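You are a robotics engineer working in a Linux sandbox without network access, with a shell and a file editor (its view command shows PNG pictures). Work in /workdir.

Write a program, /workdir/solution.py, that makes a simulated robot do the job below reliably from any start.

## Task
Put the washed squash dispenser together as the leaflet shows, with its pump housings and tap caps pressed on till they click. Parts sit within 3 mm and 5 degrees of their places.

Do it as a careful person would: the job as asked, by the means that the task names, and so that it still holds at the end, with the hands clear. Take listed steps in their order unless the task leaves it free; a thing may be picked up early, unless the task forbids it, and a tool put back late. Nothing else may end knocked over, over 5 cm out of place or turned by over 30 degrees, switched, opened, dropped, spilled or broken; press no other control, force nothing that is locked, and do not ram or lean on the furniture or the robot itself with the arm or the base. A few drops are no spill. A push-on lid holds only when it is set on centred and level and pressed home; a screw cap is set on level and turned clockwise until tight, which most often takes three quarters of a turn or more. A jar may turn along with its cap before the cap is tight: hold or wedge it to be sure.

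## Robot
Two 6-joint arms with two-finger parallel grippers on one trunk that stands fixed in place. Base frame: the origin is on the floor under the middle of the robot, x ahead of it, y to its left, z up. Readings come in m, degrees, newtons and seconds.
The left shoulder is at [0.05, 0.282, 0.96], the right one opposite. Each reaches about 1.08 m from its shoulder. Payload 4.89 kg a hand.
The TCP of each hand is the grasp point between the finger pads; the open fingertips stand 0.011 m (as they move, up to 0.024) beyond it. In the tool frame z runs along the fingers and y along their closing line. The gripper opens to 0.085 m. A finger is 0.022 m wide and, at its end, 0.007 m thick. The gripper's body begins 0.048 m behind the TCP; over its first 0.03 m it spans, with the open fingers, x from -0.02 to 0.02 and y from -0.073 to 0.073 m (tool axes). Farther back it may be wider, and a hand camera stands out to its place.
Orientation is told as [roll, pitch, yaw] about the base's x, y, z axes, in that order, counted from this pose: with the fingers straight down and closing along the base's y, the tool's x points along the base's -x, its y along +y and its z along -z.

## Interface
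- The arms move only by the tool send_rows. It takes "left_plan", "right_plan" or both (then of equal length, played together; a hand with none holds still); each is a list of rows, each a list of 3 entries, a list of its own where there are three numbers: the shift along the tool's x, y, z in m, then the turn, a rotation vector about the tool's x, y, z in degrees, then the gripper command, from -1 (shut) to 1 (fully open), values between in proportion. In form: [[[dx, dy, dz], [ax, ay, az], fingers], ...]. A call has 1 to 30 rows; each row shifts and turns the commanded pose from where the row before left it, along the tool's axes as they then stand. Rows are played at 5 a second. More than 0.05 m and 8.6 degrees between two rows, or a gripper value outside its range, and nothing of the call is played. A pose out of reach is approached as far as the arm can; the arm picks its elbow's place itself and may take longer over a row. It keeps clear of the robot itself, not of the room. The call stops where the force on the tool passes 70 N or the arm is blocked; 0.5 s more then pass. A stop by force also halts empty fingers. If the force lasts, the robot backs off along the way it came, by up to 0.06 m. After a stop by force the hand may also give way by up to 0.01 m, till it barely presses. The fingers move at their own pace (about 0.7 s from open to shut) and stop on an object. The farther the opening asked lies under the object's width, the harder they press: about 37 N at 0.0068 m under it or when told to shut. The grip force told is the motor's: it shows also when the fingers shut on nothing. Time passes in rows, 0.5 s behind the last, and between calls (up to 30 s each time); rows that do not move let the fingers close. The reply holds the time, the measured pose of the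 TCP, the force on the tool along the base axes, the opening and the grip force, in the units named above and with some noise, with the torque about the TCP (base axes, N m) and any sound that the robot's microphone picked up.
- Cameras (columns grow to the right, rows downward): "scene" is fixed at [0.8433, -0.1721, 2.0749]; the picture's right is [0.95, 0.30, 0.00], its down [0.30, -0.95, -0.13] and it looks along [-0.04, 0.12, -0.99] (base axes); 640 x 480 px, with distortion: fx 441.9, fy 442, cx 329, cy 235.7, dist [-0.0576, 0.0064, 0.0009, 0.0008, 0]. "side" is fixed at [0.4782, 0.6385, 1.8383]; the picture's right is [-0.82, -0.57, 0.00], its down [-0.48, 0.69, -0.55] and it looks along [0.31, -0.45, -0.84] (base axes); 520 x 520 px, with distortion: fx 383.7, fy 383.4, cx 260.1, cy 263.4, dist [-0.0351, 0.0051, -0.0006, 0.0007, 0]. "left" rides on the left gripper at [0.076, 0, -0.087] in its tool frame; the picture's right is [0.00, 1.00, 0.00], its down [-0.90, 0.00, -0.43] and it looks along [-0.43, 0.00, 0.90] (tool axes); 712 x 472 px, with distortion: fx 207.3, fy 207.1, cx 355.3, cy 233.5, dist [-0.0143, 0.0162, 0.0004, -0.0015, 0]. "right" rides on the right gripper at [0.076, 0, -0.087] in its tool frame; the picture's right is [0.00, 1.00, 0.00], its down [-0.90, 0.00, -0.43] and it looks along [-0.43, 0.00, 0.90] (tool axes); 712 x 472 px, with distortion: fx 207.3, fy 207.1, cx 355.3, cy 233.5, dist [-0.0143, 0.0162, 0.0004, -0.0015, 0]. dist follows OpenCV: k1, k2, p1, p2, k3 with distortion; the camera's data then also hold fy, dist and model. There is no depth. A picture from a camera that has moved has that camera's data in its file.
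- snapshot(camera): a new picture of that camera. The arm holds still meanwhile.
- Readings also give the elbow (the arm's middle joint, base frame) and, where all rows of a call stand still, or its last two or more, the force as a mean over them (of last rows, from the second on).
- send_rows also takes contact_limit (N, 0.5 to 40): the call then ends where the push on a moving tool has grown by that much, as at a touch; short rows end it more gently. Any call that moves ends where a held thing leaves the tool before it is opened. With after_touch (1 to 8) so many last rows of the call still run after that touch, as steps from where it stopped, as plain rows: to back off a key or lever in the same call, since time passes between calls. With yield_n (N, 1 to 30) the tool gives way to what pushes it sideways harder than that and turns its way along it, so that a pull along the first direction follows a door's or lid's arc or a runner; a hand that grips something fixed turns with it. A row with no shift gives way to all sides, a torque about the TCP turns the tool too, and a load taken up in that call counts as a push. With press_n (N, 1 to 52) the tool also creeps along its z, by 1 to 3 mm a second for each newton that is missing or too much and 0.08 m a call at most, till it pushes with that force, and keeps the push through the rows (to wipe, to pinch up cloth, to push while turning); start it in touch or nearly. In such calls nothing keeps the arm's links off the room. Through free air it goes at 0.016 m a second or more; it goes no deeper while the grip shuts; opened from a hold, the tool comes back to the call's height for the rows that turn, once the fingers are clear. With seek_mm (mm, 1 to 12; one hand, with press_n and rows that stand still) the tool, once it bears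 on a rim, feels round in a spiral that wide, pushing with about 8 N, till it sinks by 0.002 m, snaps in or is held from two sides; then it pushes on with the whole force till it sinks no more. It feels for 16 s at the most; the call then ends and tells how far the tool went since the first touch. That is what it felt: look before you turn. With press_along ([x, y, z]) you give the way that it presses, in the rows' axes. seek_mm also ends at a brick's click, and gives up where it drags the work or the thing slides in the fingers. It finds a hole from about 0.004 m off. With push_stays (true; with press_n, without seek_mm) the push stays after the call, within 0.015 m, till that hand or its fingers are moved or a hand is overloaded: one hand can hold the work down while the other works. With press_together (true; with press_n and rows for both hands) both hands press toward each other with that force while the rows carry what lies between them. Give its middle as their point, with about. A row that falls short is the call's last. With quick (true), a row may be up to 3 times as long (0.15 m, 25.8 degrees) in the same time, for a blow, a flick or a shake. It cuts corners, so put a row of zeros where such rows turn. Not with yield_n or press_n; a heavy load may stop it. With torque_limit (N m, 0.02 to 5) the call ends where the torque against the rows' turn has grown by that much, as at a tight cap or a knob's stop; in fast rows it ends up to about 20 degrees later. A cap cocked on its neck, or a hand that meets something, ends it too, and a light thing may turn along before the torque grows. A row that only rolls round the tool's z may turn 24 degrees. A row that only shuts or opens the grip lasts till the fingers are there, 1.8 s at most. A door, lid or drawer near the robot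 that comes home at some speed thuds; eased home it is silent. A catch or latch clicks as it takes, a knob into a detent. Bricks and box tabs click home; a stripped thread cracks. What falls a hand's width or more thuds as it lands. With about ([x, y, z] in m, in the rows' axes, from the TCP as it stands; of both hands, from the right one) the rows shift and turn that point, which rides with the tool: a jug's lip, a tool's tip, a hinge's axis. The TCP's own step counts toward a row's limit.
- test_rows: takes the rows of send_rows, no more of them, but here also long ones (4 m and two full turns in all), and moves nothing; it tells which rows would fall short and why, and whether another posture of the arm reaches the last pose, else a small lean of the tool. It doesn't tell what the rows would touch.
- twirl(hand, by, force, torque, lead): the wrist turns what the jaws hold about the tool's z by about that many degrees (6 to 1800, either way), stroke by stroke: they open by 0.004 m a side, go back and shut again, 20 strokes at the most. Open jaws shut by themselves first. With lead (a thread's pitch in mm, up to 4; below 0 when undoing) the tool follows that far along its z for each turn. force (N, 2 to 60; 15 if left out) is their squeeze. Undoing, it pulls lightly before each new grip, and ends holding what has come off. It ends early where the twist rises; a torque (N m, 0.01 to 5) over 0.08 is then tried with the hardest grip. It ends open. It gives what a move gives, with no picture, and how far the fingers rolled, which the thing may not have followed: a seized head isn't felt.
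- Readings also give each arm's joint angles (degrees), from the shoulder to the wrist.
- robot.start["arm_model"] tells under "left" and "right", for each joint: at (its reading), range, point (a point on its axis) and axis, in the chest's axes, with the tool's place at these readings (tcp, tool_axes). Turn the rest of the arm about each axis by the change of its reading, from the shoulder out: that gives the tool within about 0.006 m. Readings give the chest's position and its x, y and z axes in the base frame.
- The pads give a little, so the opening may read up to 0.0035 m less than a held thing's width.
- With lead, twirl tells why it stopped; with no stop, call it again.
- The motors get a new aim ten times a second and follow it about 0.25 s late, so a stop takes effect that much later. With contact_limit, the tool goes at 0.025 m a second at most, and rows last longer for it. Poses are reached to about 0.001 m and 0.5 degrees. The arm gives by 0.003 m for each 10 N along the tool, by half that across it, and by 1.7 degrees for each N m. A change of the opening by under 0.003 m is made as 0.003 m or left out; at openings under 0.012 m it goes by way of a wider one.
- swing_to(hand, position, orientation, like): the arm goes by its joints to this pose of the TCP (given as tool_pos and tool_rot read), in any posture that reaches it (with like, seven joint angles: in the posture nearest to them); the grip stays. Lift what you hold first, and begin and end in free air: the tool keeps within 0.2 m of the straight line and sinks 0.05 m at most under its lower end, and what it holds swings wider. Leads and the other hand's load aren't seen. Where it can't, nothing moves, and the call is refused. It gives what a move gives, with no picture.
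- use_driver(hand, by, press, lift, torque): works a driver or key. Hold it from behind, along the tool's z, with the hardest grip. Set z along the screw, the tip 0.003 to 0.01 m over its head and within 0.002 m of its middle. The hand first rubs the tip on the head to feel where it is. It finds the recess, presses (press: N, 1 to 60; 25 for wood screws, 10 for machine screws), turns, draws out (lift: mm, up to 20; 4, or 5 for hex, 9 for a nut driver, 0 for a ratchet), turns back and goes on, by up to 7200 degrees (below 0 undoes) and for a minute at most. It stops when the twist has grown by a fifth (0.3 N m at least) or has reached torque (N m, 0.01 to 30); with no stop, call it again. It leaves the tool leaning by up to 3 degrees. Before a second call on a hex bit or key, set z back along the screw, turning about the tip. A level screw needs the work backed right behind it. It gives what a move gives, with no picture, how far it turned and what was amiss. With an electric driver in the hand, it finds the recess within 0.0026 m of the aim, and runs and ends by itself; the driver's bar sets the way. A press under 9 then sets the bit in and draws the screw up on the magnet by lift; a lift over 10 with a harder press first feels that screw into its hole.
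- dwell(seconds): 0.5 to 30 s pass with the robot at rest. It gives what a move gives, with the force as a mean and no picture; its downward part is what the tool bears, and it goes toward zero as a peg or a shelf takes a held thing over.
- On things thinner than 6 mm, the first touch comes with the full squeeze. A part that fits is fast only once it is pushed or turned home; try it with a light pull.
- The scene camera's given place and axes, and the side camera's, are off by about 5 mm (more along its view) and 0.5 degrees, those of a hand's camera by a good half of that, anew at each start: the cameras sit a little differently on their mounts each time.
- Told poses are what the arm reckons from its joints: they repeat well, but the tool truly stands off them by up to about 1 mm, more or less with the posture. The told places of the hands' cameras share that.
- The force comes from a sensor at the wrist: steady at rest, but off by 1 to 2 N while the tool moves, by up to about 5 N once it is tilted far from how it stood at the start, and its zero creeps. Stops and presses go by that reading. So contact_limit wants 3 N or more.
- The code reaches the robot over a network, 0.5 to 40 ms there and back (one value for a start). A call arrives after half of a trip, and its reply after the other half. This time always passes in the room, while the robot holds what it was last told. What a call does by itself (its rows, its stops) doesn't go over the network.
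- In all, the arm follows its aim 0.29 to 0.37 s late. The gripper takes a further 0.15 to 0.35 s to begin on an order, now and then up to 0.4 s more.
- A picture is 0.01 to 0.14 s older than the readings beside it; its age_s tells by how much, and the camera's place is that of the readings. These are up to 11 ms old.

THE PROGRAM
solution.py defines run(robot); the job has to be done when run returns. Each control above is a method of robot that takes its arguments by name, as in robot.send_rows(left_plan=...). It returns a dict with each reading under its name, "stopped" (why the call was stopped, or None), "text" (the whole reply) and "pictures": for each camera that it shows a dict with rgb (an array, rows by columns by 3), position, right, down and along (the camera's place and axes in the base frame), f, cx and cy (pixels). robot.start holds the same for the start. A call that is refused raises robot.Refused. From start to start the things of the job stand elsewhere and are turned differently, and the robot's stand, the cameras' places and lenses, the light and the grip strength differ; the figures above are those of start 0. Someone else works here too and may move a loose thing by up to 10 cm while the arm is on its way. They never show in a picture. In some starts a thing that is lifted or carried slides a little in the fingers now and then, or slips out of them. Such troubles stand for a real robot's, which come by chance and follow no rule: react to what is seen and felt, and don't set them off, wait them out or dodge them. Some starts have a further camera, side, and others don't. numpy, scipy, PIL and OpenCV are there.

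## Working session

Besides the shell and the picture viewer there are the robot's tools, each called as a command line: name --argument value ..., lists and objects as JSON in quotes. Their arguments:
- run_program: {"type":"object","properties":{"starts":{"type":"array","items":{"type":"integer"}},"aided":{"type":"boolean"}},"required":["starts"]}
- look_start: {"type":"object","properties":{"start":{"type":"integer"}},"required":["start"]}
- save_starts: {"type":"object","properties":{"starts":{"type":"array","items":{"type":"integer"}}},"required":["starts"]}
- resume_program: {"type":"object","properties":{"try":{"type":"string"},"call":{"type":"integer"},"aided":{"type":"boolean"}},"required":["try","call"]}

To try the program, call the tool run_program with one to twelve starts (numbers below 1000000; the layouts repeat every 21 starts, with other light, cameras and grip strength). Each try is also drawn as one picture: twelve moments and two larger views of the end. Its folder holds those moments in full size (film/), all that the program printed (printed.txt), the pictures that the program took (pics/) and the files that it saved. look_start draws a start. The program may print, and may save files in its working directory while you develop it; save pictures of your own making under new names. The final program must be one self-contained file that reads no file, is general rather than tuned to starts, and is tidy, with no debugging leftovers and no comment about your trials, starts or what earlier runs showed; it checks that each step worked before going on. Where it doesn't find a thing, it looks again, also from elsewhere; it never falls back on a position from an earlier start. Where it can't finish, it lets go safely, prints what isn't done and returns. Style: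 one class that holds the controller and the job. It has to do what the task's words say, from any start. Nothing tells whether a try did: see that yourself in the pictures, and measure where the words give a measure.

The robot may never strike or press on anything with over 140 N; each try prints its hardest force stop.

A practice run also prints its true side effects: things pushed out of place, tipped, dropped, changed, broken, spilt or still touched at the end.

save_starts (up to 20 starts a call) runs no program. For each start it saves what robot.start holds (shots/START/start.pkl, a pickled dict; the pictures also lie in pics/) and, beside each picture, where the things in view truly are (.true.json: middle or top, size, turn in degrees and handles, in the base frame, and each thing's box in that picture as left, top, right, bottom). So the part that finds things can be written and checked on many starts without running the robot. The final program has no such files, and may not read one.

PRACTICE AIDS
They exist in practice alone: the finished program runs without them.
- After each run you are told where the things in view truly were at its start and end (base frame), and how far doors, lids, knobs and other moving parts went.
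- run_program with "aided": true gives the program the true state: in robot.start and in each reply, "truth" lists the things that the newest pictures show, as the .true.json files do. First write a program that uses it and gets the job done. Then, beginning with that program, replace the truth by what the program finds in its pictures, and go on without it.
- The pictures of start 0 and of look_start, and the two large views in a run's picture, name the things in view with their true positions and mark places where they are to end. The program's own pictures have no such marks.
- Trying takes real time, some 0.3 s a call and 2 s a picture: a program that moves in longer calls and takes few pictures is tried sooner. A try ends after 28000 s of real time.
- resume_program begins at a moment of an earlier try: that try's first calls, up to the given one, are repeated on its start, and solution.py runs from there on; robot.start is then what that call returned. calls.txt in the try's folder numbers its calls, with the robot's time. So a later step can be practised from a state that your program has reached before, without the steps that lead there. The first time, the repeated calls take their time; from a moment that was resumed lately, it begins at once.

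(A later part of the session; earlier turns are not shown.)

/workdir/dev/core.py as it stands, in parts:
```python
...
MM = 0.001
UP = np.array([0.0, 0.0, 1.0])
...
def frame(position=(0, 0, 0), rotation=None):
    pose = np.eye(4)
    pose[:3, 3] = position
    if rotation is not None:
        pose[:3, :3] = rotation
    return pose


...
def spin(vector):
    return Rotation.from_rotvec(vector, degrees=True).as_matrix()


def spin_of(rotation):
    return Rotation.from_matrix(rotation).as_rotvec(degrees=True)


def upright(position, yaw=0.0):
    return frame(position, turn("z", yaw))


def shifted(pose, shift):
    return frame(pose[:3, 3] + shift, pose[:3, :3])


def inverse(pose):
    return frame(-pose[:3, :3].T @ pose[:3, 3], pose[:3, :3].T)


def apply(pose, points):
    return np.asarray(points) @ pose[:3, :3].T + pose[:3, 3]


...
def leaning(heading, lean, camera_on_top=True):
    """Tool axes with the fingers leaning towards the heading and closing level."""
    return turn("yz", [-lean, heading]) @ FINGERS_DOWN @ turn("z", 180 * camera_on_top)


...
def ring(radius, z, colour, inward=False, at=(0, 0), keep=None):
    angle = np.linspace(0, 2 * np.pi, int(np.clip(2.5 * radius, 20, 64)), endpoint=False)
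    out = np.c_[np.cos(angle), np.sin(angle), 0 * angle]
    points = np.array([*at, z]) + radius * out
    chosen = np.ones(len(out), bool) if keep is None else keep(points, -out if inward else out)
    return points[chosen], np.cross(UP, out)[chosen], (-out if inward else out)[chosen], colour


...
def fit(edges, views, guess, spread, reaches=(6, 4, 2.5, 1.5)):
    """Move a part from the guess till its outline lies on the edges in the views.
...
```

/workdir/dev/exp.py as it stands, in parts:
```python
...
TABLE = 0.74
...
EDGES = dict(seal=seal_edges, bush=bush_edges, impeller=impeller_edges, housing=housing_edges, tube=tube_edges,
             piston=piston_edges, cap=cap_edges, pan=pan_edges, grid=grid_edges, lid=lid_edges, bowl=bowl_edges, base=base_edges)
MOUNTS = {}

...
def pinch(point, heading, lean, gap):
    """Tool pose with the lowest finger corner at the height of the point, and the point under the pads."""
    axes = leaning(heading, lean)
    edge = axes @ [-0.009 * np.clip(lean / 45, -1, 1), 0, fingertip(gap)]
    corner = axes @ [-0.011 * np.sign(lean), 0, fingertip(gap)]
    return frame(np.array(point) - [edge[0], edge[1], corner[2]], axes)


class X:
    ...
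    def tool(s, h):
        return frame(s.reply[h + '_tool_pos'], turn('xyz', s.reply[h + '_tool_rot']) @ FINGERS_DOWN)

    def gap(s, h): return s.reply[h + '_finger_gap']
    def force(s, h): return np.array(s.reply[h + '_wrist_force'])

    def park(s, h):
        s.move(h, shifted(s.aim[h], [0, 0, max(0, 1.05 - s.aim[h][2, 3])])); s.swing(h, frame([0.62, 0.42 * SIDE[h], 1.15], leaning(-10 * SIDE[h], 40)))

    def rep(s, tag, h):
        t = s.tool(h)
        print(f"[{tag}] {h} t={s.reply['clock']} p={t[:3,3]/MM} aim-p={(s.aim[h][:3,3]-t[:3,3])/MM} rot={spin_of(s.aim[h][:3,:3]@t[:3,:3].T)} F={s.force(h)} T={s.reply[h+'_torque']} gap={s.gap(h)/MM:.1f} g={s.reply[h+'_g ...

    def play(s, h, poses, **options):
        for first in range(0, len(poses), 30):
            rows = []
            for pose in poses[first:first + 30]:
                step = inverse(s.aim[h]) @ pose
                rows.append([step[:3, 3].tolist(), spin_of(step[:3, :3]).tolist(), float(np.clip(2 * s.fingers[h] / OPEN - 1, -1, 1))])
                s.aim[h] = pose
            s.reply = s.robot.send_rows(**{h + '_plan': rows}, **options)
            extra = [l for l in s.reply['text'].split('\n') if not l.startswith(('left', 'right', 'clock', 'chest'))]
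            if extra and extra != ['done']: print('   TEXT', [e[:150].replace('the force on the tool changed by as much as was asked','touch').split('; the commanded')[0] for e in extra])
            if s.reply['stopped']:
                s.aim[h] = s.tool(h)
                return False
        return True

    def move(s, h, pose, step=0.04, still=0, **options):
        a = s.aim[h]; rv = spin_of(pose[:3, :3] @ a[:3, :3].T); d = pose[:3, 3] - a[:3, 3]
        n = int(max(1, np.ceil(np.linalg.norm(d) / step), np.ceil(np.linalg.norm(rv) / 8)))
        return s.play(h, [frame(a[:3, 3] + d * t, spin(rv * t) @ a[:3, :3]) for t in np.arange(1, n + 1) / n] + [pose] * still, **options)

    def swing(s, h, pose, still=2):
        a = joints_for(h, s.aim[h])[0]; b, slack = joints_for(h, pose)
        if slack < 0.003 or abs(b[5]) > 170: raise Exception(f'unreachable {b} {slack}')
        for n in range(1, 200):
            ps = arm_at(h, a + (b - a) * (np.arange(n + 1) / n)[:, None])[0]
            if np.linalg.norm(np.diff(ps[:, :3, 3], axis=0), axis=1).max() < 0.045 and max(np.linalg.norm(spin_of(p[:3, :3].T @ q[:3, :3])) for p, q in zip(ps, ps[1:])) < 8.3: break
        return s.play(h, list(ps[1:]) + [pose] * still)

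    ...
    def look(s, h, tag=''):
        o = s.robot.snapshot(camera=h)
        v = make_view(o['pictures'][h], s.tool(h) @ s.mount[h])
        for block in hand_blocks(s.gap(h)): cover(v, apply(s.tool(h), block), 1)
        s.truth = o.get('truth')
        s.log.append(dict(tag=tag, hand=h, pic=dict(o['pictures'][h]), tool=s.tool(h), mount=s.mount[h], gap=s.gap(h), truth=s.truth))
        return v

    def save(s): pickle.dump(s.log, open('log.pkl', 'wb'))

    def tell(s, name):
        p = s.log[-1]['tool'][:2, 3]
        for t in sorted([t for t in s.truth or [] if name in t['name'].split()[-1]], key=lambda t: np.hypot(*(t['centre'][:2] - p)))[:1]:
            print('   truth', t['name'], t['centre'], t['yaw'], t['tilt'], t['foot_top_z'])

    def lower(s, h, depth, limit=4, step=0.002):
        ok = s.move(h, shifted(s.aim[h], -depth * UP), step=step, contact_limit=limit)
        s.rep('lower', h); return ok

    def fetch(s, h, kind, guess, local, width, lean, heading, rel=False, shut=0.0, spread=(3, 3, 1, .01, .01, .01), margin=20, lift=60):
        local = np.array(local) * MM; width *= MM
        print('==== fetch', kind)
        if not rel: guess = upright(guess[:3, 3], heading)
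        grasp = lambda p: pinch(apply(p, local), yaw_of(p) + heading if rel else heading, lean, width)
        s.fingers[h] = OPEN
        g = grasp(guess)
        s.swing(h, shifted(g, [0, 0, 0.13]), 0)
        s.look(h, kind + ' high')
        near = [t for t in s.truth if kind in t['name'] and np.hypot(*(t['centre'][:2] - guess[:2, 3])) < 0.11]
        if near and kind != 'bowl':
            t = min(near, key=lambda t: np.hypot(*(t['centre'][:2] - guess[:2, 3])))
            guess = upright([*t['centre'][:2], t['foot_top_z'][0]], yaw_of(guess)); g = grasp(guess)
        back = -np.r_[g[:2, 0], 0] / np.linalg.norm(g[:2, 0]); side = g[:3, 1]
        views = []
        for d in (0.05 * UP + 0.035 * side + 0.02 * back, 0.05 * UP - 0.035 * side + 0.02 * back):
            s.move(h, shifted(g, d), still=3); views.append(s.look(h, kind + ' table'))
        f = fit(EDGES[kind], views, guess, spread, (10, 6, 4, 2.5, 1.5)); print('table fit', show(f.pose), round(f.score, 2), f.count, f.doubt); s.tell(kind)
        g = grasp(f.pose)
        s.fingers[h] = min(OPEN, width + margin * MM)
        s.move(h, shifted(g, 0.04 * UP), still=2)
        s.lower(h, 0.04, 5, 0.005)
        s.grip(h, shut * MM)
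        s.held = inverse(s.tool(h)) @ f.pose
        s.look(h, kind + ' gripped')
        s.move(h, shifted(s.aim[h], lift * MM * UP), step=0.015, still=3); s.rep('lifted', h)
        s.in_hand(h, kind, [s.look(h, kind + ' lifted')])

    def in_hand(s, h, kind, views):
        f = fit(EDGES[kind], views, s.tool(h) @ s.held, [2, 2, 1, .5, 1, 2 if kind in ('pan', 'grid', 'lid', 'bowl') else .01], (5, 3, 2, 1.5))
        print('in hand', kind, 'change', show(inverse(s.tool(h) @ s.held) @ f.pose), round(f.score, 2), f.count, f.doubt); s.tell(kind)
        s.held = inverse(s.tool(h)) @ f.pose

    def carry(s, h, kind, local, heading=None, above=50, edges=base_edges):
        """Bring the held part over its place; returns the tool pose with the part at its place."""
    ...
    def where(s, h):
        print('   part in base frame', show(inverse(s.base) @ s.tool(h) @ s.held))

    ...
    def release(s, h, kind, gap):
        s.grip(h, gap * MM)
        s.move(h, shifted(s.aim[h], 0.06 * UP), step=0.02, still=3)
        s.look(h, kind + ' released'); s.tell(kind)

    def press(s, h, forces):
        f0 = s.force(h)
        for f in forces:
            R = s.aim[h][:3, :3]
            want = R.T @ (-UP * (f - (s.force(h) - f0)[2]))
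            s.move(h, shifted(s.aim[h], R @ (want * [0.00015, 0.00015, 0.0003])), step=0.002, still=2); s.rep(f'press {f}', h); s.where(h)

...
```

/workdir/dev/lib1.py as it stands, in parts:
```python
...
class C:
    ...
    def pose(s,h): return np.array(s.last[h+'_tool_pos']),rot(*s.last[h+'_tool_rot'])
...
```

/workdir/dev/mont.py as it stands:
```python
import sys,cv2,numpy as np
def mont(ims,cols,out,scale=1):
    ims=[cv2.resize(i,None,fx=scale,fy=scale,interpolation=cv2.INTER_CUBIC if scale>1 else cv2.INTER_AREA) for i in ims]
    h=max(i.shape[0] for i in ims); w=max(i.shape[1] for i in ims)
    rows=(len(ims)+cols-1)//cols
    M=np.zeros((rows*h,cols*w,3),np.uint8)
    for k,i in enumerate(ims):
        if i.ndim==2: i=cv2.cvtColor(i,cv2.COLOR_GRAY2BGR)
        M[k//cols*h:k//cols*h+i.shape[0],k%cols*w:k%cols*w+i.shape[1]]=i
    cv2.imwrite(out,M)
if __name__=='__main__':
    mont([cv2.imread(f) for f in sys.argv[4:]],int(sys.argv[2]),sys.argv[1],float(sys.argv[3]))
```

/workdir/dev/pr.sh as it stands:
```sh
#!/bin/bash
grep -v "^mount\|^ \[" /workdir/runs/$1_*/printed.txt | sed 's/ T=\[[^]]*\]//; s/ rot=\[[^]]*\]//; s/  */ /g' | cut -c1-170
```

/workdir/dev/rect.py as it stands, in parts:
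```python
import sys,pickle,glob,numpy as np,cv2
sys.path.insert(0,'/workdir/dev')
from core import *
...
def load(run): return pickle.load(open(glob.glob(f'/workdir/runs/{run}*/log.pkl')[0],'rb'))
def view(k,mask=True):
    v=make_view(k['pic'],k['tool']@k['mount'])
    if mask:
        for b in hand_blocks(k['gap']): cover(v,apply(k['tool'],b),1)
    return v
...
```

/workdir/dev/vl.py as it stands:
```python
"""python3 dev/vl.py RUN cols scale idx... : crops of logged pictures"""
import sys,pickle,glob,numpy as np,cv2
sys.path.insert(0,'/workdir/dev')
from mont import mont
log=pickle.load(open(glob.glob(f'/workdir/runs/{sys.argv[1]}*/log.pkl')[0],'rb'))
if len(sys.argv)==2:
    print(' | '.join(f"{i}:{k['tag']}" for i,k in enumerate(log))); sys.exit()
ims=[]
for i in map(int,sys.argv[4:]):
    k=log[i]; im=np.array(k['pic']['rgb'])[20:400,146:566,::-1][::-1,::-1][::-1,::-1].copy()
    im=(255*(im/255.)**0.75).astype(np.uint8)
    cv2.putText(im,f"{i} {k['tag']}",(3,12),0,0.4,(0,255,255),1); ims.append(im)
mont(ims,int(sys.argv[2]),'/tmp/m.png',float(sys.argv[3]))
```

```bash
cd /workdir; dev/pr.sh 009 | grep -v "lifted\|\[start" | head -95; tail -3 runs/009*/calls.txt | cut -c1-150;  python3 dev/vl.py 009
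```

```text
==== fetch pan
table fit [698.42 2.11 738.52] rpy [0. 0. 1.01] 0.92 164 [0.09 0.2 0.19 0.01 0.01 0.09]
 truth drip pan [0.697, 0.001, 0.751] -89.0 0 [0.74, 0.762]
[lower] left t=13.0 p=[686.5 106.3 774.5] aim-p=[ 0.57 -0.87 0.75] F=[-3.2 3.5 -1.2] gap=26.7 g=0.0
[grip] left t=14.2 p=[686.5 106.2 774.6] aim-p=[ 0.57 -0.77 0.65] F=[-3.3 3.5 -0.9] gap=2.8 g=31.9
in hand pan change [ 0.43 -1.07 -1.18] rpy [0.34 0.13 0.29] 1.0 58 [0.28 0.82 0.37 0.36 0.99 0.11]
 truth drip pan [0.698, 0.002, 0.811] -89.0 0 [0.799, 0.823]
base fit [950.7 1.05 739.52] rpy [-0. -0. 0.08] 0.28 24 [2. 1.22 0.26 0.01 0.01 0.52]
 part in base frame [-132.66 0.84 22.94] rpy [ 0.18 -0.07 -0.01]
 TEXT ['stopped in row 6 (left hand): touch']
[lower] left t=27.2 p=[808. 107.3 793.7] aim-p=[0. 0. 0.] F=[-3.2 3.1 -0.5] gap=3.1 g=31.9
 part in base frame [-132.46 0.94 17.24] rpy [ 0.18 -0.07 -0.01]
 truth drip pan [0.817, 0.003, 0.769] -90.0 1 [0.756, 0.781]
[grip] left t=28.5 p=[808. 107.4 793.7] aim-p=[ 0. -0.1 0. ] F=[-3.5 3.4 -0.9] gap=20.1 g=0.1
 truth drip pan [0.817, 0.003, 0.767] -90.0 2 [0.752, 0.781]
==== fetch grid
table fit [697.78 286.05 740.42] rpy [-0. -0. 2.12] 1.0 157 [0.13 0.17 0.28 0.01 0.01 0.15]
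 truth drip grid [0.697, 0.286, 0.755] -88.0 0 [0.74, 0.771]
[lower] right t=56.1 p=[686.5 286.2 786.2] aim-p=[ 0.33 -0.56 -0.68] F=[1.5 0.6 1.9] gap=33.2 g=0.1
[grip] right t=57.6 p=[686.6 286.2 786.1] aim-p=[ 0.23 -0.56 -0.58] F=[1.1 0.5 2.1] gap=13.9 g=37.3
in hand grid change [-0.52 0.35 0.28] rpy [-0.03 -0.22 0.02] 0.91 61 [0.2 0.44 0.21 0.45 0.7 0.19]
 truth drip grid [0.697, 0.286, 0.816] -88.0 0 [0.8, 0.831]
base fit [950.6 -0.13 740.35] rpy [-0. 0. -0.04] 0.69 76 [0.37 0.19 0.07 0.01 0.01 0.12]
in hand grid change [ 0.08 0.1 -0.05] rpy [-0.01 0.02 0. ] 0.91 61 [0.21 0.44 0.21 0.46 0.7 0.19]
 truth drip grid [0.817, 0.0, 0.808] -90.0 0 [0.792, 0.823]
 part in base frame [-132.31 0.05 40.74] rpy [-0.04 0.11 0.18]
 TEXT ['stopped in row 7 (right hand): touch']
[lower] right t=71.8 p=[807.8 0.5 817.4] aim-p=[0. 0. 0.] F=[1.5 0.7 0.4] gap=13.9 g=36.7
 part in base frame [-132.39 0.44 31.52] rpy [-0.04 0.21 0.18]
 truth drip grid [0.818, 0.0, 0.787] -90.0 2 [0.769, 0.805]
[grip] right t=73.1 p=[807.8 0.5 817.5] aim-p=[ 0. 0. -0.1] F=[1.1 0.7 1.6] gap=30.4 g=0.0
 truth drip grid [0.818, -0.001, 0.784] -90.0 3 [0.763, 0.805]
==== fetch seal
table fit [784.7 337.2 738.79] rpy [ 0. 0. -15.] 0.96 210 [0.12 0.11 0.36 0.01 0.01 0.01]
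 truth bowl seal [0.74, 0.447, 0.745] 0.0 0 [0.74, 0.75]
[lower] left t=97.5 p=[783.6 363.8 768.8] aim-p=[-1.56 0.51 0.79] F=[-3.2 3.4 -1. ] gap=22.3 g=0.0
[grip] left t=99.0 p=[783.6 363.8 768.8] aim-p=[-1.56 0.51 0.79] F=[-3.3 3.6 -0.8] gap=5.6 g=35.2
in hand seal change [-2.91 0.05 -0.42] rpy [0.09 0.2 0. ] 1.0 53 [0.2 0.25 0.68 0.48 0.91 0.01]
 truth bowl seal [0.78, 0.337, 0.805] 152.0 0 [0.8, 0.81]
base fit [951.36 0.89 739.33] rpy [-0. 0. 0.04] 0.97 305 [0.1 0.16 0.18 0.01 0.01 0.08]
in hand seal change [-0.06 0.06 0.03] rpy [ 0.06 -0.11 -0. ] 1.0 52 [0.2 0.27 0.72 0.49 0.91 0.01]
 truth bowl seal [0.95, 0.063, 0.935] 126.0 0 [0.929, 0.94]
 part in base frame [ 0.13 62.83 169.65] rpy [ 0.07 -0.4 -40.01]
 TEXT ['stopped in row 8 (left hand): touch']
[lower] left t=114.3 p=[963.8 86.6 929.7] aim-p=[0. 0. 0.] F=[-3.1 2.4 -0.4] gap=5.6 g=34.7
 part in base frame [ 0.22 62.89 160.08] rpy [ -0.01 -0.41 -39.97]
 truth bowl seal [0.95, 0.063, 0.906] 126.0 1 [0.9, 0.911]
[grip] left t=115.6 p=[963.7 86.6 929.8] aim-p=[ 0.1 0. -0.1] F=[-3.9 2.8 -1.4] gap=13.9 g=0.0
 truth bowl seal [0.95, 0.063, 0.905] 126.0 1 [0.899, 0.911]
 TEXT ['stopped in row 14 (left hand): touch']
[lower] left t=122.6 p=[944.6 69.4 927.4] aim-p=[0. 0. 0.] F=[-2.2 2.5 1.4] gap=47.1 g=0.5
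corner z 164.44402013794723
[grip] left t=123.5 p=[944.6 69.4 927.5] aim-p=[ 0. 0. -0.1] F=[-2.7 3.1 0.4] gap=46.8 g=0.4
 truth bowl seal [0.95, 0.063, 0.9] 126.0 9 [0.89, 0.91]
==== fetch bush
table fit [748.76 -92.25 739.69] rpy [-0. -0. 40.] 1.0 80 [0.19 0.16 0.63 0.01 0.01 0.01]
 truth pump bush [0.749, -0.093, 0.747] -74.0 0 [0.74, 0.754]
[lower] right t=142.0 p=[741.2 -97.8 769.9] aim-p=[ 0.2 -0.63 -0.37] F=[-0.3 0.9 0. ] gap=31.6 g=0.1
[grip] right t=143.4 p=[741.2 -97.8 769.9] aim-p=[ 0.2 -0.63 -0.37] F=[-0.3 0.9 0.2] gap=12.1 g=36.3
in hand bush change [-1.05 0.41 -0.01] rpy [-0.01 -0.06 0. ] 0.27 8 [0.57 0.46 1. 0.5 0.99 0.01]
 truth pump bush [0.748, -0.093, 0.807] -73.0 0 [0.8, 0.814]
base fit [949.98 0.74 740.13] rpy [-0. 0. 0.23] 0.82 202 [0.14 0.12 0.2 0.01 0.01 0.1 ]
in hand bush change [-1.58 -0.1 0. ] rpy [ 0. -0.1 -0. ] 0.37 11 [0.36 0.5 0.99 0.5 0.99 0.01]
 truth pump bush [0.949, 0.064, 0.941] -68.0 0 [0.934, 0.948]
 part in base frame [ -1.24 63.06 186.27] rpy [-0.08 -0.36 44.7 ]
 TEXT ['stopped in row 7 (right hand): touch']
[lower] right t=157.8 p=[943.4 59.5 950.1] aim-p=[0. 0. 0.] F=[-0.4 0.7 1.2] gap=12.1 g=36.8
 part in base frame [ -1.24 63.36 179.77] rpy [-0.08 -0.36 44.7 ]
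 truth pump bush [0.95, 0.065, 0.927] -68.0 0 [0.92, 0.934]
[grip] right t=159.0 p=[943.4 59.6 950.1] aim-p=[ 0. -0.1 0. ] F=[-0.2 0.6 0.2] gap=22.0 g=0.0
 truth pump bush [0.951, 0.066, 0.922] -56.0 35 [0.912, 0.933]
==== fetch impeller
table fit [ 780.05 -327.04 740.13] rpy [ -0. -0. -35.] 1.0 88 [0.17 0.16 0.57 0.01 0.01 0.01]
 truth impeller [0.78, -0.327, 0.746] -125.0 0 [0.74, 0.752]
[lower] right t=178.9 p=[ 773.4 -322.6 769.2] aim-p=[-0.51 0.57 -1.29] F=[ 2.2 -1.2 2.6] gap=56.1 g=0.0
[grip] right t=181.1 p=[ 773.3 -322.6 769.2] aim-p=[-0.41 0.57 -1.29] F=[ 2.4 -1. 2.8] gap=36.0 g=36.6
in hand impeller change [-0.05 -0.2 -0.19] rpy [-0. 0.01 -0. ] 1.0 34 [0.17 0.2 0.69 0.5 1. 0.01]
 truth impeller [0.779, -0.327, 0.805] -125.0 0 [0.799, 0.812]
base fit [949.94 0.58 740.26] rpy [-0. -0. 0.29] 0.82 188 [0.14 0.13 0.21 0.01 0.01 0.1 ]
in hand impeller change [-0.12 0.04 0.35] rpy [ 0. -0.04 -0. ] 0.79 27 [0.21 0.27 0.79 0.5 1. 0.01]
 truth impeller [0.95, 0.062, 0.94] -45.0 0 [0.934, 0.946]
 part in base frame [ 0.16 63.04 187.72] rpy [-0.23 0.07 44.72]
 TEXT ['stopped in row 4 (right hand): touch']
[lower] right t=203.2 p=[944.5 58.7 955.8] aim-p=[0. 0. 0.] F=[-0.7 1.9 1.9] gap=36.0 g=37.2
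 part in base frame [ 0.31 63.8 186.62] rpy [ 0.16 0.07 44.94]
 truth impeller [0.95, 0.063, 0.932] -45.0 0 [0.926, 0.938]
[grip] right t=204.5 p=[944.8 57.9 955.6] aim-p=[-0.3 0.8 0.2] F=[-0.1 1.2 0.1] gap=45.6 g=0.0
 truth impeller [0.95, 0.062, 0.922] -42.0 13 [0.911, 0.933]
==== fetch housing
table fit [823.98 251.84 738.56] rpy [ 0. -0. -25.] 0.85 157 [0.11 0.12 0.37 0.01 0.01 0.01]
 truth pump housing [0.823, 0.25, 0.76] -79.0 0 [0.74, 0.781]
[lower] left t=222.3 p=[816.3 254.3 769.6] aim-p=[ 1.16 0.58 -0.1 ] F=[-3.6 3. -1.5] gap=71.9 g=0.0
[grip] left t=224.4 p=[816.2 254.3 769.6] aim-p=[ 1.26 0.58 -0.1 ] F=[-3.7 2.8 -1.5] gap=51.5 g=36.6
in hand housing change [ 0.63 -0.89 -1.15] rpy [-0.01 0. -0. ] 1.0 65 [0.27 0.25 0.38 0.42 0.53 0.01]
 truth pump housing [0.823, 0.25, 0.82] -79.0 0 [0.8, 0.841]
176 236.9 s snapshot
177 239.9 s send_rows
178 239.9 s snapshot
0:pan high | 1:pan table | 2:pan table | 3:pan gripped | 4:pan lifted | 5:pan over | 6:pan over | 7:pan above | 8:pan start | 9:pan down | 10:pan released | 11:grid high | 12:grid table | 13:grid table | 14:grid gripped | 15:grid lifted | 16:grid over | 17:grid over | 18:grid above | 19:grid start | 20:grid down | 21:grid released | 22:seal high | 23:seal table | 24:seal table | 25:seal gripped | 26:seal lifted | 27:seal over | 28:seal over | 29:seal above | 30:seal start | 31:seal down | 32:seal released | 33:seal released | 34:bush high | 35:bush table | 36:bush table | 37:bush gripped | 38:bush lifted | 39:bush over | 40:bush over | 41:bush above | 42:bush start | 43:bush down | 44:bush released | 45:impeller high | 46:impeller table | 47:impeller table | 48:impeller gripped | 49:impeller lifted | 50:impeller over | 51:impeller over | 52:impeller above | 53:impeller start | 54:impeller down | 55:impeller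 released | 56:housing high | 57:housing table | 58:housing table | 59:housing gripped | 60:housing lifted | 61:housing over | 62:housing over | 63:housing above | 64:housing start | 65:housing down
```

```bash
cd /workdir; python3 - <<'E'
import sys; sys.path.insert(0,'/workdir/dev')
from rect import *
L=load('009')
ims=[]
for i in (31,32,33,37,38,41,42,43,49,52,63,65):
    v=view(L[i]); 
    im=cv2.resize(v.rgb[215:345,290:420,::-1],None,fx=3.4,fy=3.4,interpolation=cv2.INTER_CUBIC)
    fr=cv2.resize(v.free[215:345,290:420],None,fx=3.4,fy=3.4,interpolation=cv2.INTER_NEAREST)
    im=(255*(im/255.)**.7).astype(np.uint8)
    cs,_=cv2.findContours(fr,cv2.RETR_LIST,cv2.CHAIN_APPROX_NONE); cv2.drawContours(im,cs,-1,(0,255,0),1)
    cv2.putText(im,f"{i} {L[i]['tag']}",(3,12),0,0.4,(0,255,255),1); ims.append(im)
mont(ims,4,'/tmp/m.png')
E
```

```text
(no output)
```

View /tmp/m.png

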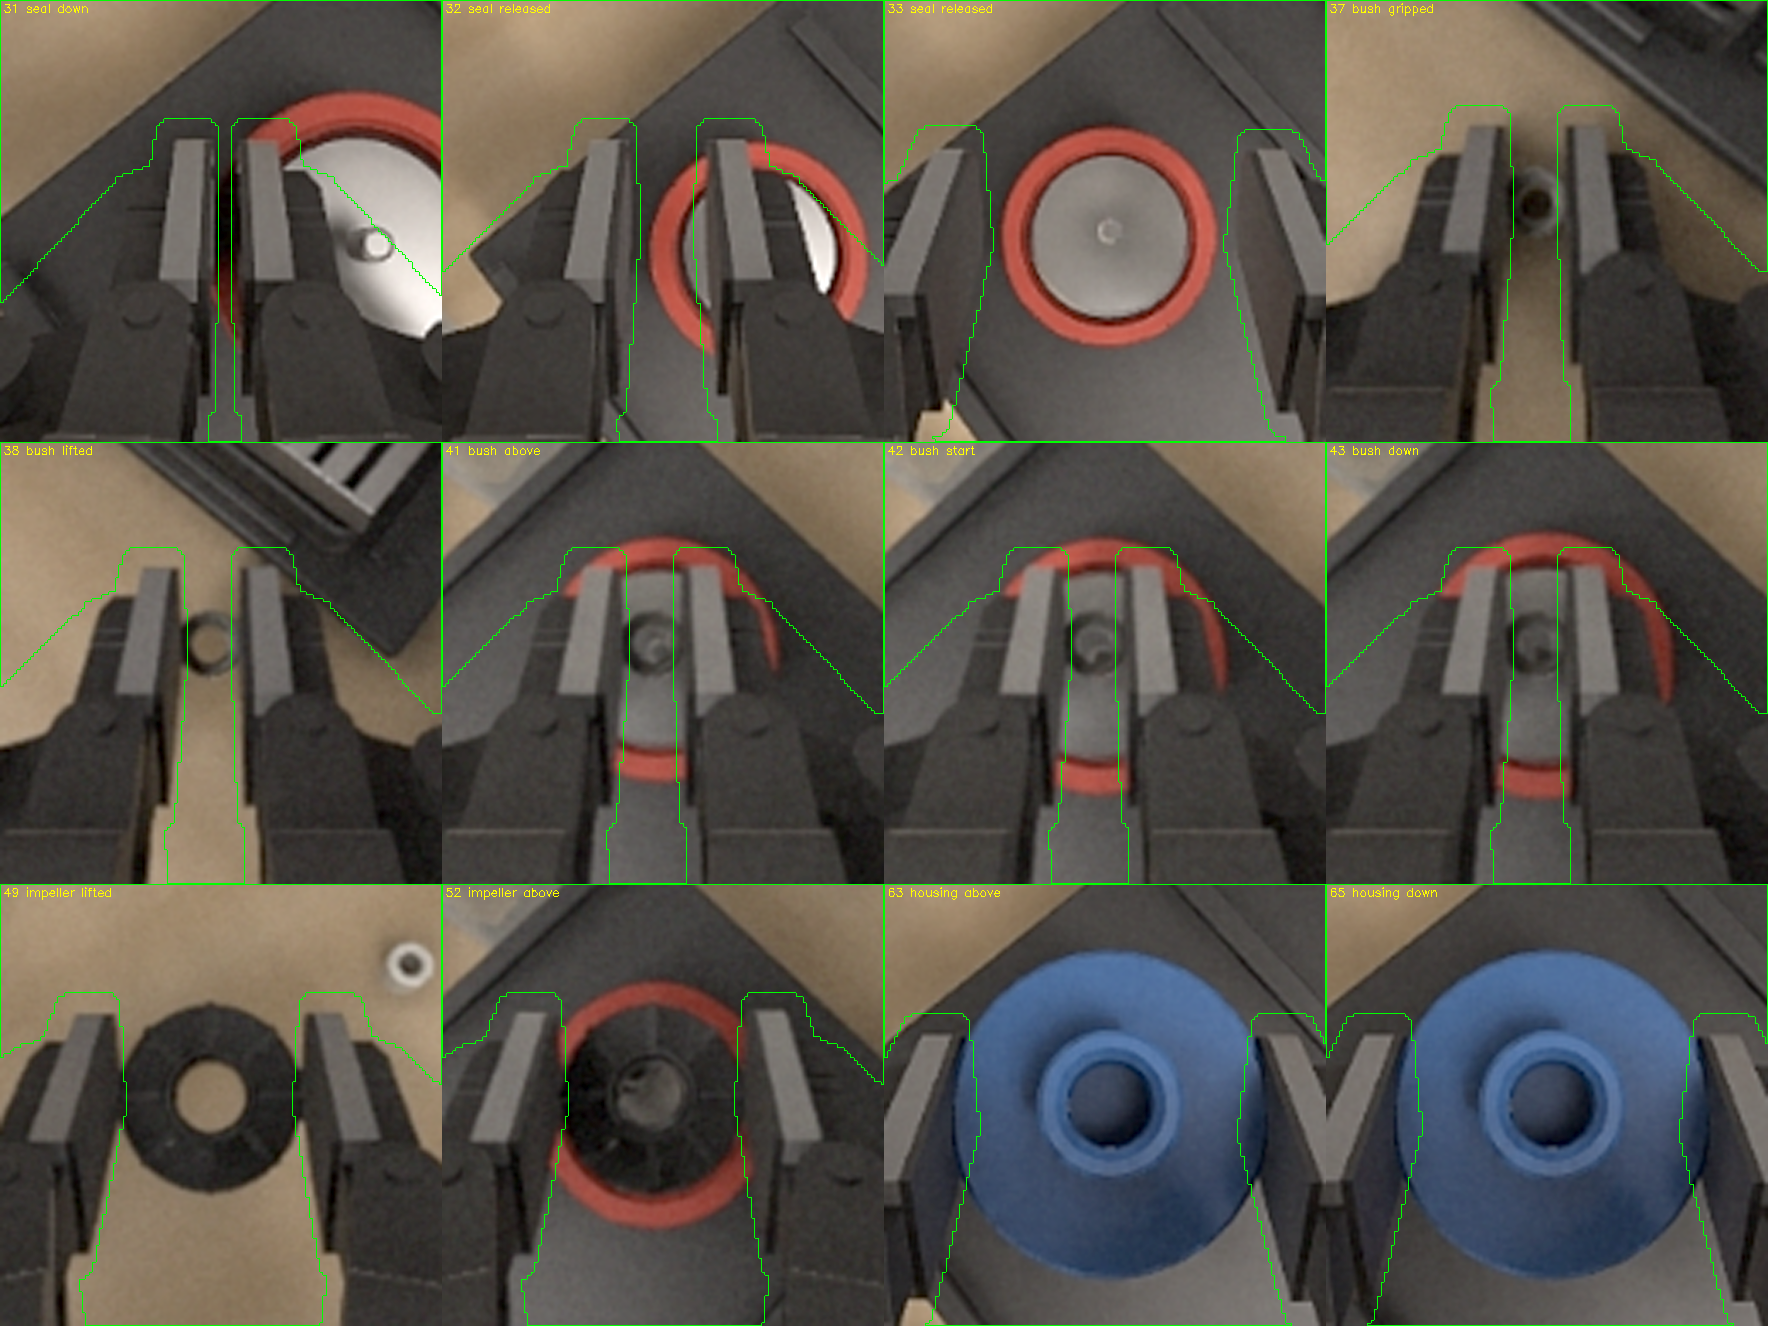

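```bash
cd /workdir; cat > dev/e3.py <<'E'
def run(robot):
    x = X(robot)
    rng = np.random.default_rng(0)
    for h, c, hd in (('left', [0.94, 0.07, 0.99], -40), ('right', [0.8, -0.2, 0.95], 30)):
        p0 = frame(c, leaning(hd, 40))
        x.swing(h, p0)
        sh = lambda p, d: shifted(p, np.array(d, float) * MM)
        def spiral(p, amp, n, per):
            return [sh(p, amp * (1 - i / n) * np.array([np.cos(i * per), np.sin(i * per), np.sin(i * per + 1)])) for i in range(n)] + [p]
        modes = {'fast': lambda p: [sh(p, [0, 0, 15]), p],
                 'slow': lambda p: [sh(p, [0, 0, z]) for z in range(14, -1, -2)],
                 'diag': lambda p: [sh(p, np.array([-0.4, 0.4, 1]) * z) for z in (12, 8, 5, 3, 2, 1, .5, 0)],
                 'spiral': lambda p: spiral(p, 2.5, 12, np.pi / 2),
                 'spiral2': lambda p: spiral(p, 1.5, 20, np.pi / 3)}
        for name, f in modes.items():
            errs = []
            for i in range(8):
                p = sh(p0, rng.uniform(-8, 8, 3))
                x.play(h, f(p) + [p] * 2); e1 = (x.tool(h)[:3, 3] - p[:3, 3]) / MM
                x.play(h, [p] * 4); e2 = (x.tool(h)[:3, 3] - p[:3, 3]) / MM
                q = sh(p, [0, 0, -4]); x.move(h, q, step=0.001, contact_limit=4); e3 = (x.tool(h)[:3, 3] - q[:3, 3]) / MM
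                errs.append(np.r_[e1, e2 - e1, e3 - e2])
            print(h, name, 'mean', np.mean(errs, 0)[:3], 'std', np.std(errs, 0))
        x.park(h)
E
cat dev/core.py dev/exp.py dev/e3.py > solution.py
```

```text
(no output)
```

run_program --starts '[0]' --aided true

```text
start 0: the program ran to its end; ended at 523 s after 246 calls; force stops 0; side effects: none; picture: runs/010_start0/film.png
truly, at the start (base frame, m): drip pan middle [0.697, 0.001, 0.751], turned -89.0 degrees; drip grid middle [0.697, 0.286, 0.755], turned -88.0 degrees; bowl seal middle [0.74, 0.447, 0.745], turned 0.0 degrees; pump bush middle [0.749, -0.093, 0.747], turned -74.0 degrees; impeller middle [0.78, -0.327, 0.746], turned -125.0 degrees; spray tube middle [0.69, -0.357, 0.777], turned -67.0 degrees; dispenser bowl middle [0.983, 0.233, 0.808], turned -81.0 degrees; tap piston middle [0.655, -0.233, 0.762], turned -1.0 degrees; bowl lid middle [0.95, 0.413, 0.755], turned -146.0 degrees; bowl seal middle [0.784, 0.336, 0.745], turned 158.0 degrees; pump bush middle [0.779, -0.394, 0.747], turned -89.0 degrees; impeller middle [0.79, -0.464, 0.746], turned 54.0 degrees; spray tube middle [0.71, -0.403, 0.777], turned -67.0 degrees; dispenser bowl middle [0.951, -0.269, 0.808], turned -81.0 degrees; tap piston middle [0.709, -0.463, 0.762], turned -37.0 degrees; bowl lid middle [0.986, -0.453, 0.755], turned -76.0 degrees
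truly, at the end (base frame, m): drip pan middle [0.697, 0.001, 0.751], turned -89.0 degrees; drip grid middle [0.697, 0.286, 0.755], turned -88.0 degrees; bowl seal middle [0.74, 0.447, 0.745], turned 0.0 degrees; pump bush middle [0.749, -0.093, 0.747], turned -74.0 degrees; impeller middle [0.78, -0.327, 0.746], turned -125.0 degrees; spray tube middle [0.69, -0.357, 0.777], turned -67.0 degrees; dispenser bowl middle [0.983, 0.233, 0.808], turned -81.0 degrees; tap piston middle [0.655, -0.233, 0.762], turned -1.0 degrees; bowl lid middle [0.95, 0.413, 0.755], turned -146.0 degrees; bowl seal middle [0.784, 0.336, 0.745], turned 158.0 degrees; pump bush middle [0.779, -0.394, 0.747], turned -89.0 degrees; impeller middle [0.79, -0.464, 0.746], turned 54.0 degrees; spray tube middle [0.71, -0.403, 0.777], turned -67.0 degrees; dispenser bowl middle [0.951, -0.269, 0.808], turned -81.0 degrees; tap piston middle [0.709, -0.463, 0.762], turned -37.0 degrees; bowl lid middle [0.986, -0.453, 0.755], turned -76.0 degrees
mount left [[ 0.001815 ,-0.9022045,-0.4313047, 0.0758463],
 [ 0.9999967, 0.0024218,-0.0008578,-0.0004502],
 [ 0.0018184,-0.4313017, 0.9022059,-0.0826789],
 [ 0.       , 0.       , 0.       , 1.       ]] 0.9387755102040817
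mount right [[-0.0059275,-0.9018666,-0.431974 , 0.0760702],
 [ 0.9999801,-0.0044062,-0.0045225, 0.0031762],
 [ 0.0021753,-0.4319921, 0.9018747,-0.0881768],
 [ 0.       , 0.       , 0.       , 1.       ]] 0.8724489795918368
left fast mean [0.06 0.63 0.21] std [0.14 0.18 0.35 0.   0.04 0.04 0.17 0.36 0.17]
left slow mean [-0.26  0.89  1.61] std [0.41 0.51 0.49 0.03 0.03 0.   0.14 0.11 0.16]
left diag mean [-0.02  1.76  2.92] std [0.47 0.21 0.33 0.03 0.   0.03 0.16 0.16 0.29]
left spiral mean [0.51 1.69 4.35] std [0.42 0.29 0.49 0.   0.05 0.   0.11 0.28 0.15]
left spiral2 mean [0.58 0.56 4.86] std [0.28 0.65 0.28 0.   0.   0.03 0.1  0.18 0.21]
right fast mean [ 0.16  0.54 -0.01] std [0.25 0.18 0.32 0.   0.04 0.08 0.16 0.22 0.17]
right slow mean [-0.29  0.25  1.6 ] std [0.45 0.35 0.5  0.   0.   0.05 0.14 0.07 0.15]
right diag mean [-1.41 -0.01  2.83] std [0.32 0.24 0.26 0.04 0.03 0.05 0.24 0.42 0.22]
right spiral mean [-1.91  0.57  3.29] std [0.46 0.46 0.34 0.03 0.   0.06 0.24 0.11 0.44]
right spiral2 mean [-2.28  1.05  4.43] std [0.27 0.51 0.44 0.   0.03 0.   0.2  0.29 0.3 ]
```

```bash
cd /workdir
python3 - <<'E'
s=open('dev/exp.py').read()
s=s.replace("MOUNTS = {}","""MOUNTS = {'left': np.array([[0.001815,-0.9022045,-0.4313047,0.0758463],[0.9999967,0.0024218,-0.0008578,-0.0004502],[0.0018184,-0.4313017,0.9022059,-0.0826789],[0,0,0,1]]),
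          'right': np.array([[-0.0059275,-0.9018666,-0.431974,0.0760702],[0.9999801,-0.0044062,-0.0045225,0.0031762],[0.0021753,-0.4319921,0.9018747,-0.0881768],[0,0,0,1]])}
HELD = dict(EDGES, bush=lambda eye: [ring(6, 14, 'any'), ring(3.6, 0, 'any', True)])""")
s=s.replace("f = fit(EDGES[kind], views, s.tool(h) @ s.held, [2, 2, 1, .5, 1,","f = fit(HELD[kind], views, s.tool(h) @ s.held, [2, 2 if kind == 'seal' else .15, .5, .5, 1,")
s=s.replace("        s.held = inverse(s.tool(h)) @ f.pose\n        s.look(h, kind + ' gripped')","        s.held = inverse(s.tool(h)) @ f.pose\n        s.held[1, 3] -= apply(s.held, local)[1]")
s=s.replace("""        s.move(h, shifted(g, 0.04 * UP), still=2)
        s.lower(h, 0.04, 5, 0.005)""","""        s.aim[h] = s.tool(h)
        s.move(h, shifted(g, 0.04 * UP), still=2)
        s.lower(h, 0.04, 5, 0.005, quiet=True)""")
s=s.replace("def lower(s, h, depth, limit=4, step=0.002):","def lower(s, h, depth, limit=4, step=0.002, quiet=False):").replace("s.rep('lower', h); return ok","quiet or s.rep('lower', h); return ok")
s=s.replace("; s.rep('lifted', h)","")
s=s.replace("print(f\"[{tag}] {h} t={s.reply['clock']} p={t[:3,3]/MM} aim-p={(s.aim[h][:3,3]-t[:3,3])/MM} rot={spin_of(s.aim[h][:3,:3]@t[:3,:3].T)} F={s.force(h)} T={s.reply[h+'_torque']} gap={s.gap(h)/MM:.1f} g={s.reply[h+'_grip_force']}\")",
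 "print(f\"[{tag}] t={s.reply['clock']} p={t[:3,3]/MM} F={s.force(h)} gap={s.gap(h)/MM:.1f} g={s.reply[h+'_grip_force']}\")")
s=s.replace("if extra and extra != ['done']:","if extra and extra != ['done'] and not (len(extra) == 1 and 'as much as was asked' in extra[0]):")
s=s.replace("if not l.startswith(('left', 'right', 'clock', 'chest'))]","if not l.startswith(('left_', 'right_', 'left j', 'right j', 'clock', 'chest'))]")
s+='''
    def hover(s, h, pose, tries=4):
        for i in range(tries):
            s.play(h, [shifted(pose, 0.005 * UP), pose, pose, pose])
            t = s.tool(h); miss = pose[:3, 3] - t[:3, 3]
            gain = 1 / (i + 1)
            s.aim[h] = frame(pose[:3, 3] - gain * miss, spin(gain * spin_of(t[:3, :3] @ pose[:3, :3].T)) @ pose[:3, :3])
            if np.hypot(*miss[:2]) < 0.0003: break
        s.aim[h] = shifted(s.aim[h], pose[:3, 3] - miss - s.aim[h][:3, 3])
        return i + 1

    def insert(s, h, kind, g, rim, play=0.5, hops=25, beyond=3, offset=(0, 0, 0), need=2.0):
        """rim: height above the place at which the part first meets its seat"""
        g = shifted(g, np.array(offset) * MM)
        s.move(h, shifted(g, (rim + 8) * MM * UP), step=0.01)
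        grid = np.stack(np.meshgrid(*[np.arange(-3, 3.01, .1)] * 2), -1).reshape(-1, 2)
        belief = np.exp(-0.5 * (grid**2).sum(1) / 0.7**2) + 0.05 * np.exp(-0.5 * (grid**2).sum(1) / 1.5**2)
        d = np.zeros(2)
        for hop in range(hops):
            n = s.hover(h, shifted(g, np.r_[d, rim + 2] * MM), 4 if hop == 0 else 2)
            s.lower(h, (rim + 2 + beyond) * MM, 4, 0.002, quiet=True)
            at = (s.tool(h)[:3, 3] - g[:3, 3]) / MM
            print('   hop', hop, n, d, 'landed', at, 'F', s.force(h))
            if at[2] < rim - need: break
            belief *= 1 - 0.9 * np.exp(-0.5 * (np.linalg.norm(grid - at[:2], axis=1) / play)**4)
            d = grid[cv2.GaussianBlur(belief.reshape(61, 61), (0, 0), 6 * play).argmax()]
            s.move(h, shifted(s.aim[h], 0.003 * UP))
        s.where(h); s.look(h, kind + ' down'); s.tell(kind)
'''
open('dev/exp.py','w').write(s)
E
cat > dev/e2.py <<'E'
def run(robot):
    x = X(robot)
    x.base = upright([0.9507, 0.0008, TABLE], 0)
    try:
        h = 'left'
        x.fetch(h, 'pan', upright([0.697, 0.001, TABLE], 1), (0, 103.5, 11), 3, 40, 0, rel=True, spread=(3, 3, 1, .01, .01, 2), margin=24)
        g = x.carry(h, 'pan', (-132, 0, 10), above=30)
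        x.insert(h, 'pan', g, 8, 0.9)
        x.release(h, 'pan', 20)
        x.park(h); h = 'right'
        x.fetch(h, 'grid', upright([0.697, 0.286, TABLE], 2), (0, 0, 20), 13, 45, 0, rel=True, spread=(3, 3, 1, .01, .01, 2))
        g = x.carry(h, 'grid', (-132, 0, 12), above=40)
        x.insert(h, 'grid', g, 20, 0.9)
        x.release(h, 'grid', 30)
        x.park(h); h = 'left'
        x.fetch(h, 'seal', upright([0.784, 0.336, TABLE]), (0, 25.5, 5), 6, 40, -15, margin=16)
        g = x.carry(h, 'seal', (0, 63, 133.5), heading=-40, above=55)
        x.hover(h, shifted(g, 0.032 * UP)); x.lower(h, 0.01); x.where(h)
        x.press(h, [4, 7]); x.look(h, 'pressed'); x.tell('seal')
        x.release(h, 'seal', 14)
        x.fingers[h] = 0.047
        p = pinch(apply(x.base, [0, 0.063, 0.175]), -40, 40, 0.047)
        x.move(h, shifted(p, 0.01 * UP), still=3); x.hover(h, p)
        x.held = inverse(p) @ upright(apply(x.base, [0, 0.063, 0.165]))
        for f in (4, 8, 12, 16, 20):
            x.lower(h, x.tool(h)[2, 3] - p[2, 3] + 0.034, f); x.where(h); x.look(h, 'push'); x.tell('seal')
            x.move(h, shifted(x.aim[h], 0.003 * UP), still=2)
        x.release(h, 'seal', 47)
    finally:
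        x.save()
E
cat dev/core.py dev/exp.py dev/e2.py > solution.py
```

```text
(no output)
```

run_program --starts '[0]' --aided true

```text
start 0: the program ran to its end; ended at 156 s after 113 calls; force stops 0; side effects: none; picture: runs/011_start0/film.png
truly, at the start (base frame, m): drip pan middle [0.697, 0.001, 0.751], turned -89.0 degrees; drip grid middle [0.697, 0.286, 0.755], turned -88.0 degrees; bowl seal middle [0.74, 0.447, 0.745], turned 0.0 degrees; pump bush middle [0.749, -0.093, 0.747], turned -74.0 degrees; impeller middle [0.78, -0.327, 0.746], turned -125.0 degrees; spray tube middle [0.69, -0.357, 0.777], turned -67.0 degrees; dispenser bowl middle [0.983, 0.233, 0.808], turned -81.0 degrees; tap piston middle [0.655, -0.233, 0.762], turned -1.0 degrees; bowl lid middle [0.95, 0.413, 0.755], turned -146.0 degrees; bowl seal middle [0.784, 0.336, 0.745], turned 158.0 degrees; pump bush middle [0.779, -0.394, 0.747], turned -89.0 degrees; impeller middle [0.79, -0.464, 0.746], turned 54.0 degrees; spray tube middle [0.71, -0.403, 0.777], turned -67.0 degrees; dispenser bowl middle [0.951, -0.269, 0.808], turned -81.0 degrees; tap piston middle [0.709, -0.463, 0.762], turned -37.0 degrees; bowl lid middle [0.986, -0.453, 0.755], turned -76.0 degrees
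truly, at the end (base frame, m): drip pan middle [0.818, 0.0, 0.763], turned -90.0 degrees; drip grid middle [0.818, -0.001, 0.771], turned -90.0 degrees; bowl seal middle [0.74, 0.447, 0.745], turned 0.0 degrees; pump bush middle [0.749, -0.093, 0.747], turned -74.0 degrees; impeller middle [0.78, -0.327, 0.746], turned -125.0 degrees; spray tube middle [0.69, -0.357, 0.777], turned -67.0 degrees; dispenser bowl middle [0.983, 0.233, 0.808], turned -81.0 degrees; tap piston middle [0.655, -0.233, 0.762], turned -1.0 degrees; bowl lid middle [0.95, 0.413, 0.755], turned -146.0 degrees; bowl seal middle [0.95, 0.063, 0.88], turned 125.0 degrees; pump bush middle [0.779, -0.394, 0.747], turned -89.0 degrees; impeller middle [0.79, -0.464, 0.746], turned 54.0 degrees; spray tube middle [0.71, -0.403, 0.777], turned -67.0 degrees; dispenser bowl middle [0.951, -0.269, 0.808], turned -81.0 degrees; tap piston middle [0.709, -0.463, 0.762], turned -37.0 degrees; bowl lid middle [0.986, -0.453, 0.755], turned -76.0 degrees
rip grid [0.818, -0.001, 0.771] -90.0 0 [0.756, 0.787]
==== fetch seal
table fit [784.67 337.05 738.62] rpy [  0.   0. -15.] 1.0 220 [0.12 0.11 0.37 0.01 0.01 0.01]
   truth bowl seal [0.74, 0.447, 0.745] 0.0 0 [0.74, 0.75]
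[grip] t=108.3 p=[781.9 364.  769. ] F=[-3.4  3.3 -0.8] gap=5.6 g=34.5
in hand seal change [-3.54  0.39 -0.07] rpy [0.08 0.17 0.  ] 1.0 55 [0.17 0.19 0.43 0.48 0.9  0.01]
   truth bowl seal [0.78, 0.338, 0.805] 151.0 0 [0.8, 0.81]
base fit [951.47   0.79 739.36] rpy [-0.    0.    0.06] 0.97 304 [0.11 0.17 0.19 0.01 0.01 0.08]
in hand seal change [-0.01  0.04  0.07] rpy [ 0.03 -0.08 -0.  ] 1.0 55 [0.17 0.2  0.43 0.48 0.91 0.01]
   truth bowl seal [0.95, 0.064, 0.935] 125.0 0 [0.93, 0.941]
[lower] t=126.9 p=[962.7  87.1 929.8] F=[-3.2  2.6 -0.1] gap=5.6 g=34.6
   part in base frame [ -0.37  63.11 160.1 ] rpy [  0.03   0.09 -40.33]
[press 4] t=128.2 p=[962.6  87.1 929.8] F=[-2.8  2.5  1.5] gap=5.6 g=34.5
   part in base frame [ -0.42  63.07 160.11] rpy [  0.03  -0.01 -40.33]
[press 7] t=129.4 p=[963.2  87.  929.7] F=[-3.7  3.   3. ] gap=5.6 g=35.2
   part in base frame [  0.33  62.85 160.04] rpy [ -0.04  -0.01 -39.89]
   truth bowl seal [0.95, 0.063, 0.906] 125.0 0 [0.901, 0.911]
[grip] t=131.2 p=[963.1  87.  929.8] F=[-3.3  2.5 -1. ] gap=13.9 g=0.1
   truth bowl seal [0.95, 0.063, 0.905] 125.0 1 [0.899, 0.911]
[lower] t=139.6 p=[945.6  68.9 929.8] F=[-3.6  1.9 -1.3] gap=46.8 g=0.0
   part in base frame [  0.22  63.31 156.8 ] rpy [ 0.3  -0.12 -0.  ]
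   truth bowl seal [0.95, 0.063, 0.901] 125.0 6 [0.892, 0.91]
[lower] t=143.2 p=[945.3  68.9 924. ] F=[-3.1  2.9 -1.7] gap=46.8 g=0.1
   part in base frame [ -0.08  63.31 151.  ] rpy [ 0.3  -0.12 -0.  ]
   truth bowl seal [0.95, 0.063, 0.895] 125.0 6 [0.887, 0.904]
[lower] t=147.5 p=[945.8  68.1 908.8] F=[-3.1  2.2  5.3] gap=47.1 g=1.2
   part in base frame [  0.58  62.42 135.84] rpy [ 0.16 -0.4  -0.04]
   truth bowl seal [0.95, 0.063, 0.881] 125.0 3 [0.874, 0.889]
[lower] t=150.1 p=[946.2  68.  907.8] F=[-3.3  2.5  6.6] gap=47.1 g=1.4
   part in base frame [  1.02  62.28 134.86] rpy [ 0.1  -0.48 -0.04]
   truth bowl seal [0.95, 0.063, 0.88] 125.0 1 [0.875, 0.886]
[lower] t=152.4 p=[946.2  68.  907.7] F=[-3.6  2.6  7.5] gap=47.1 g=1.2
   part in base frame [  1.    62.25 134.76] rpy [ 0.04 -0.43 -0.  ]
   truth bowl seal [0.95, 0.063, 0.88] 125.0 1 [0.875, 0.886]
[grip] t=154.6 p=[946.3  67.9 907.8] F=[-3.1  2.1  3.1] gap=47.1 g=1.2
   truth bowl seal [0.95, 0.063, 0.88] 125.0 0 [0.875, 0.885]
```

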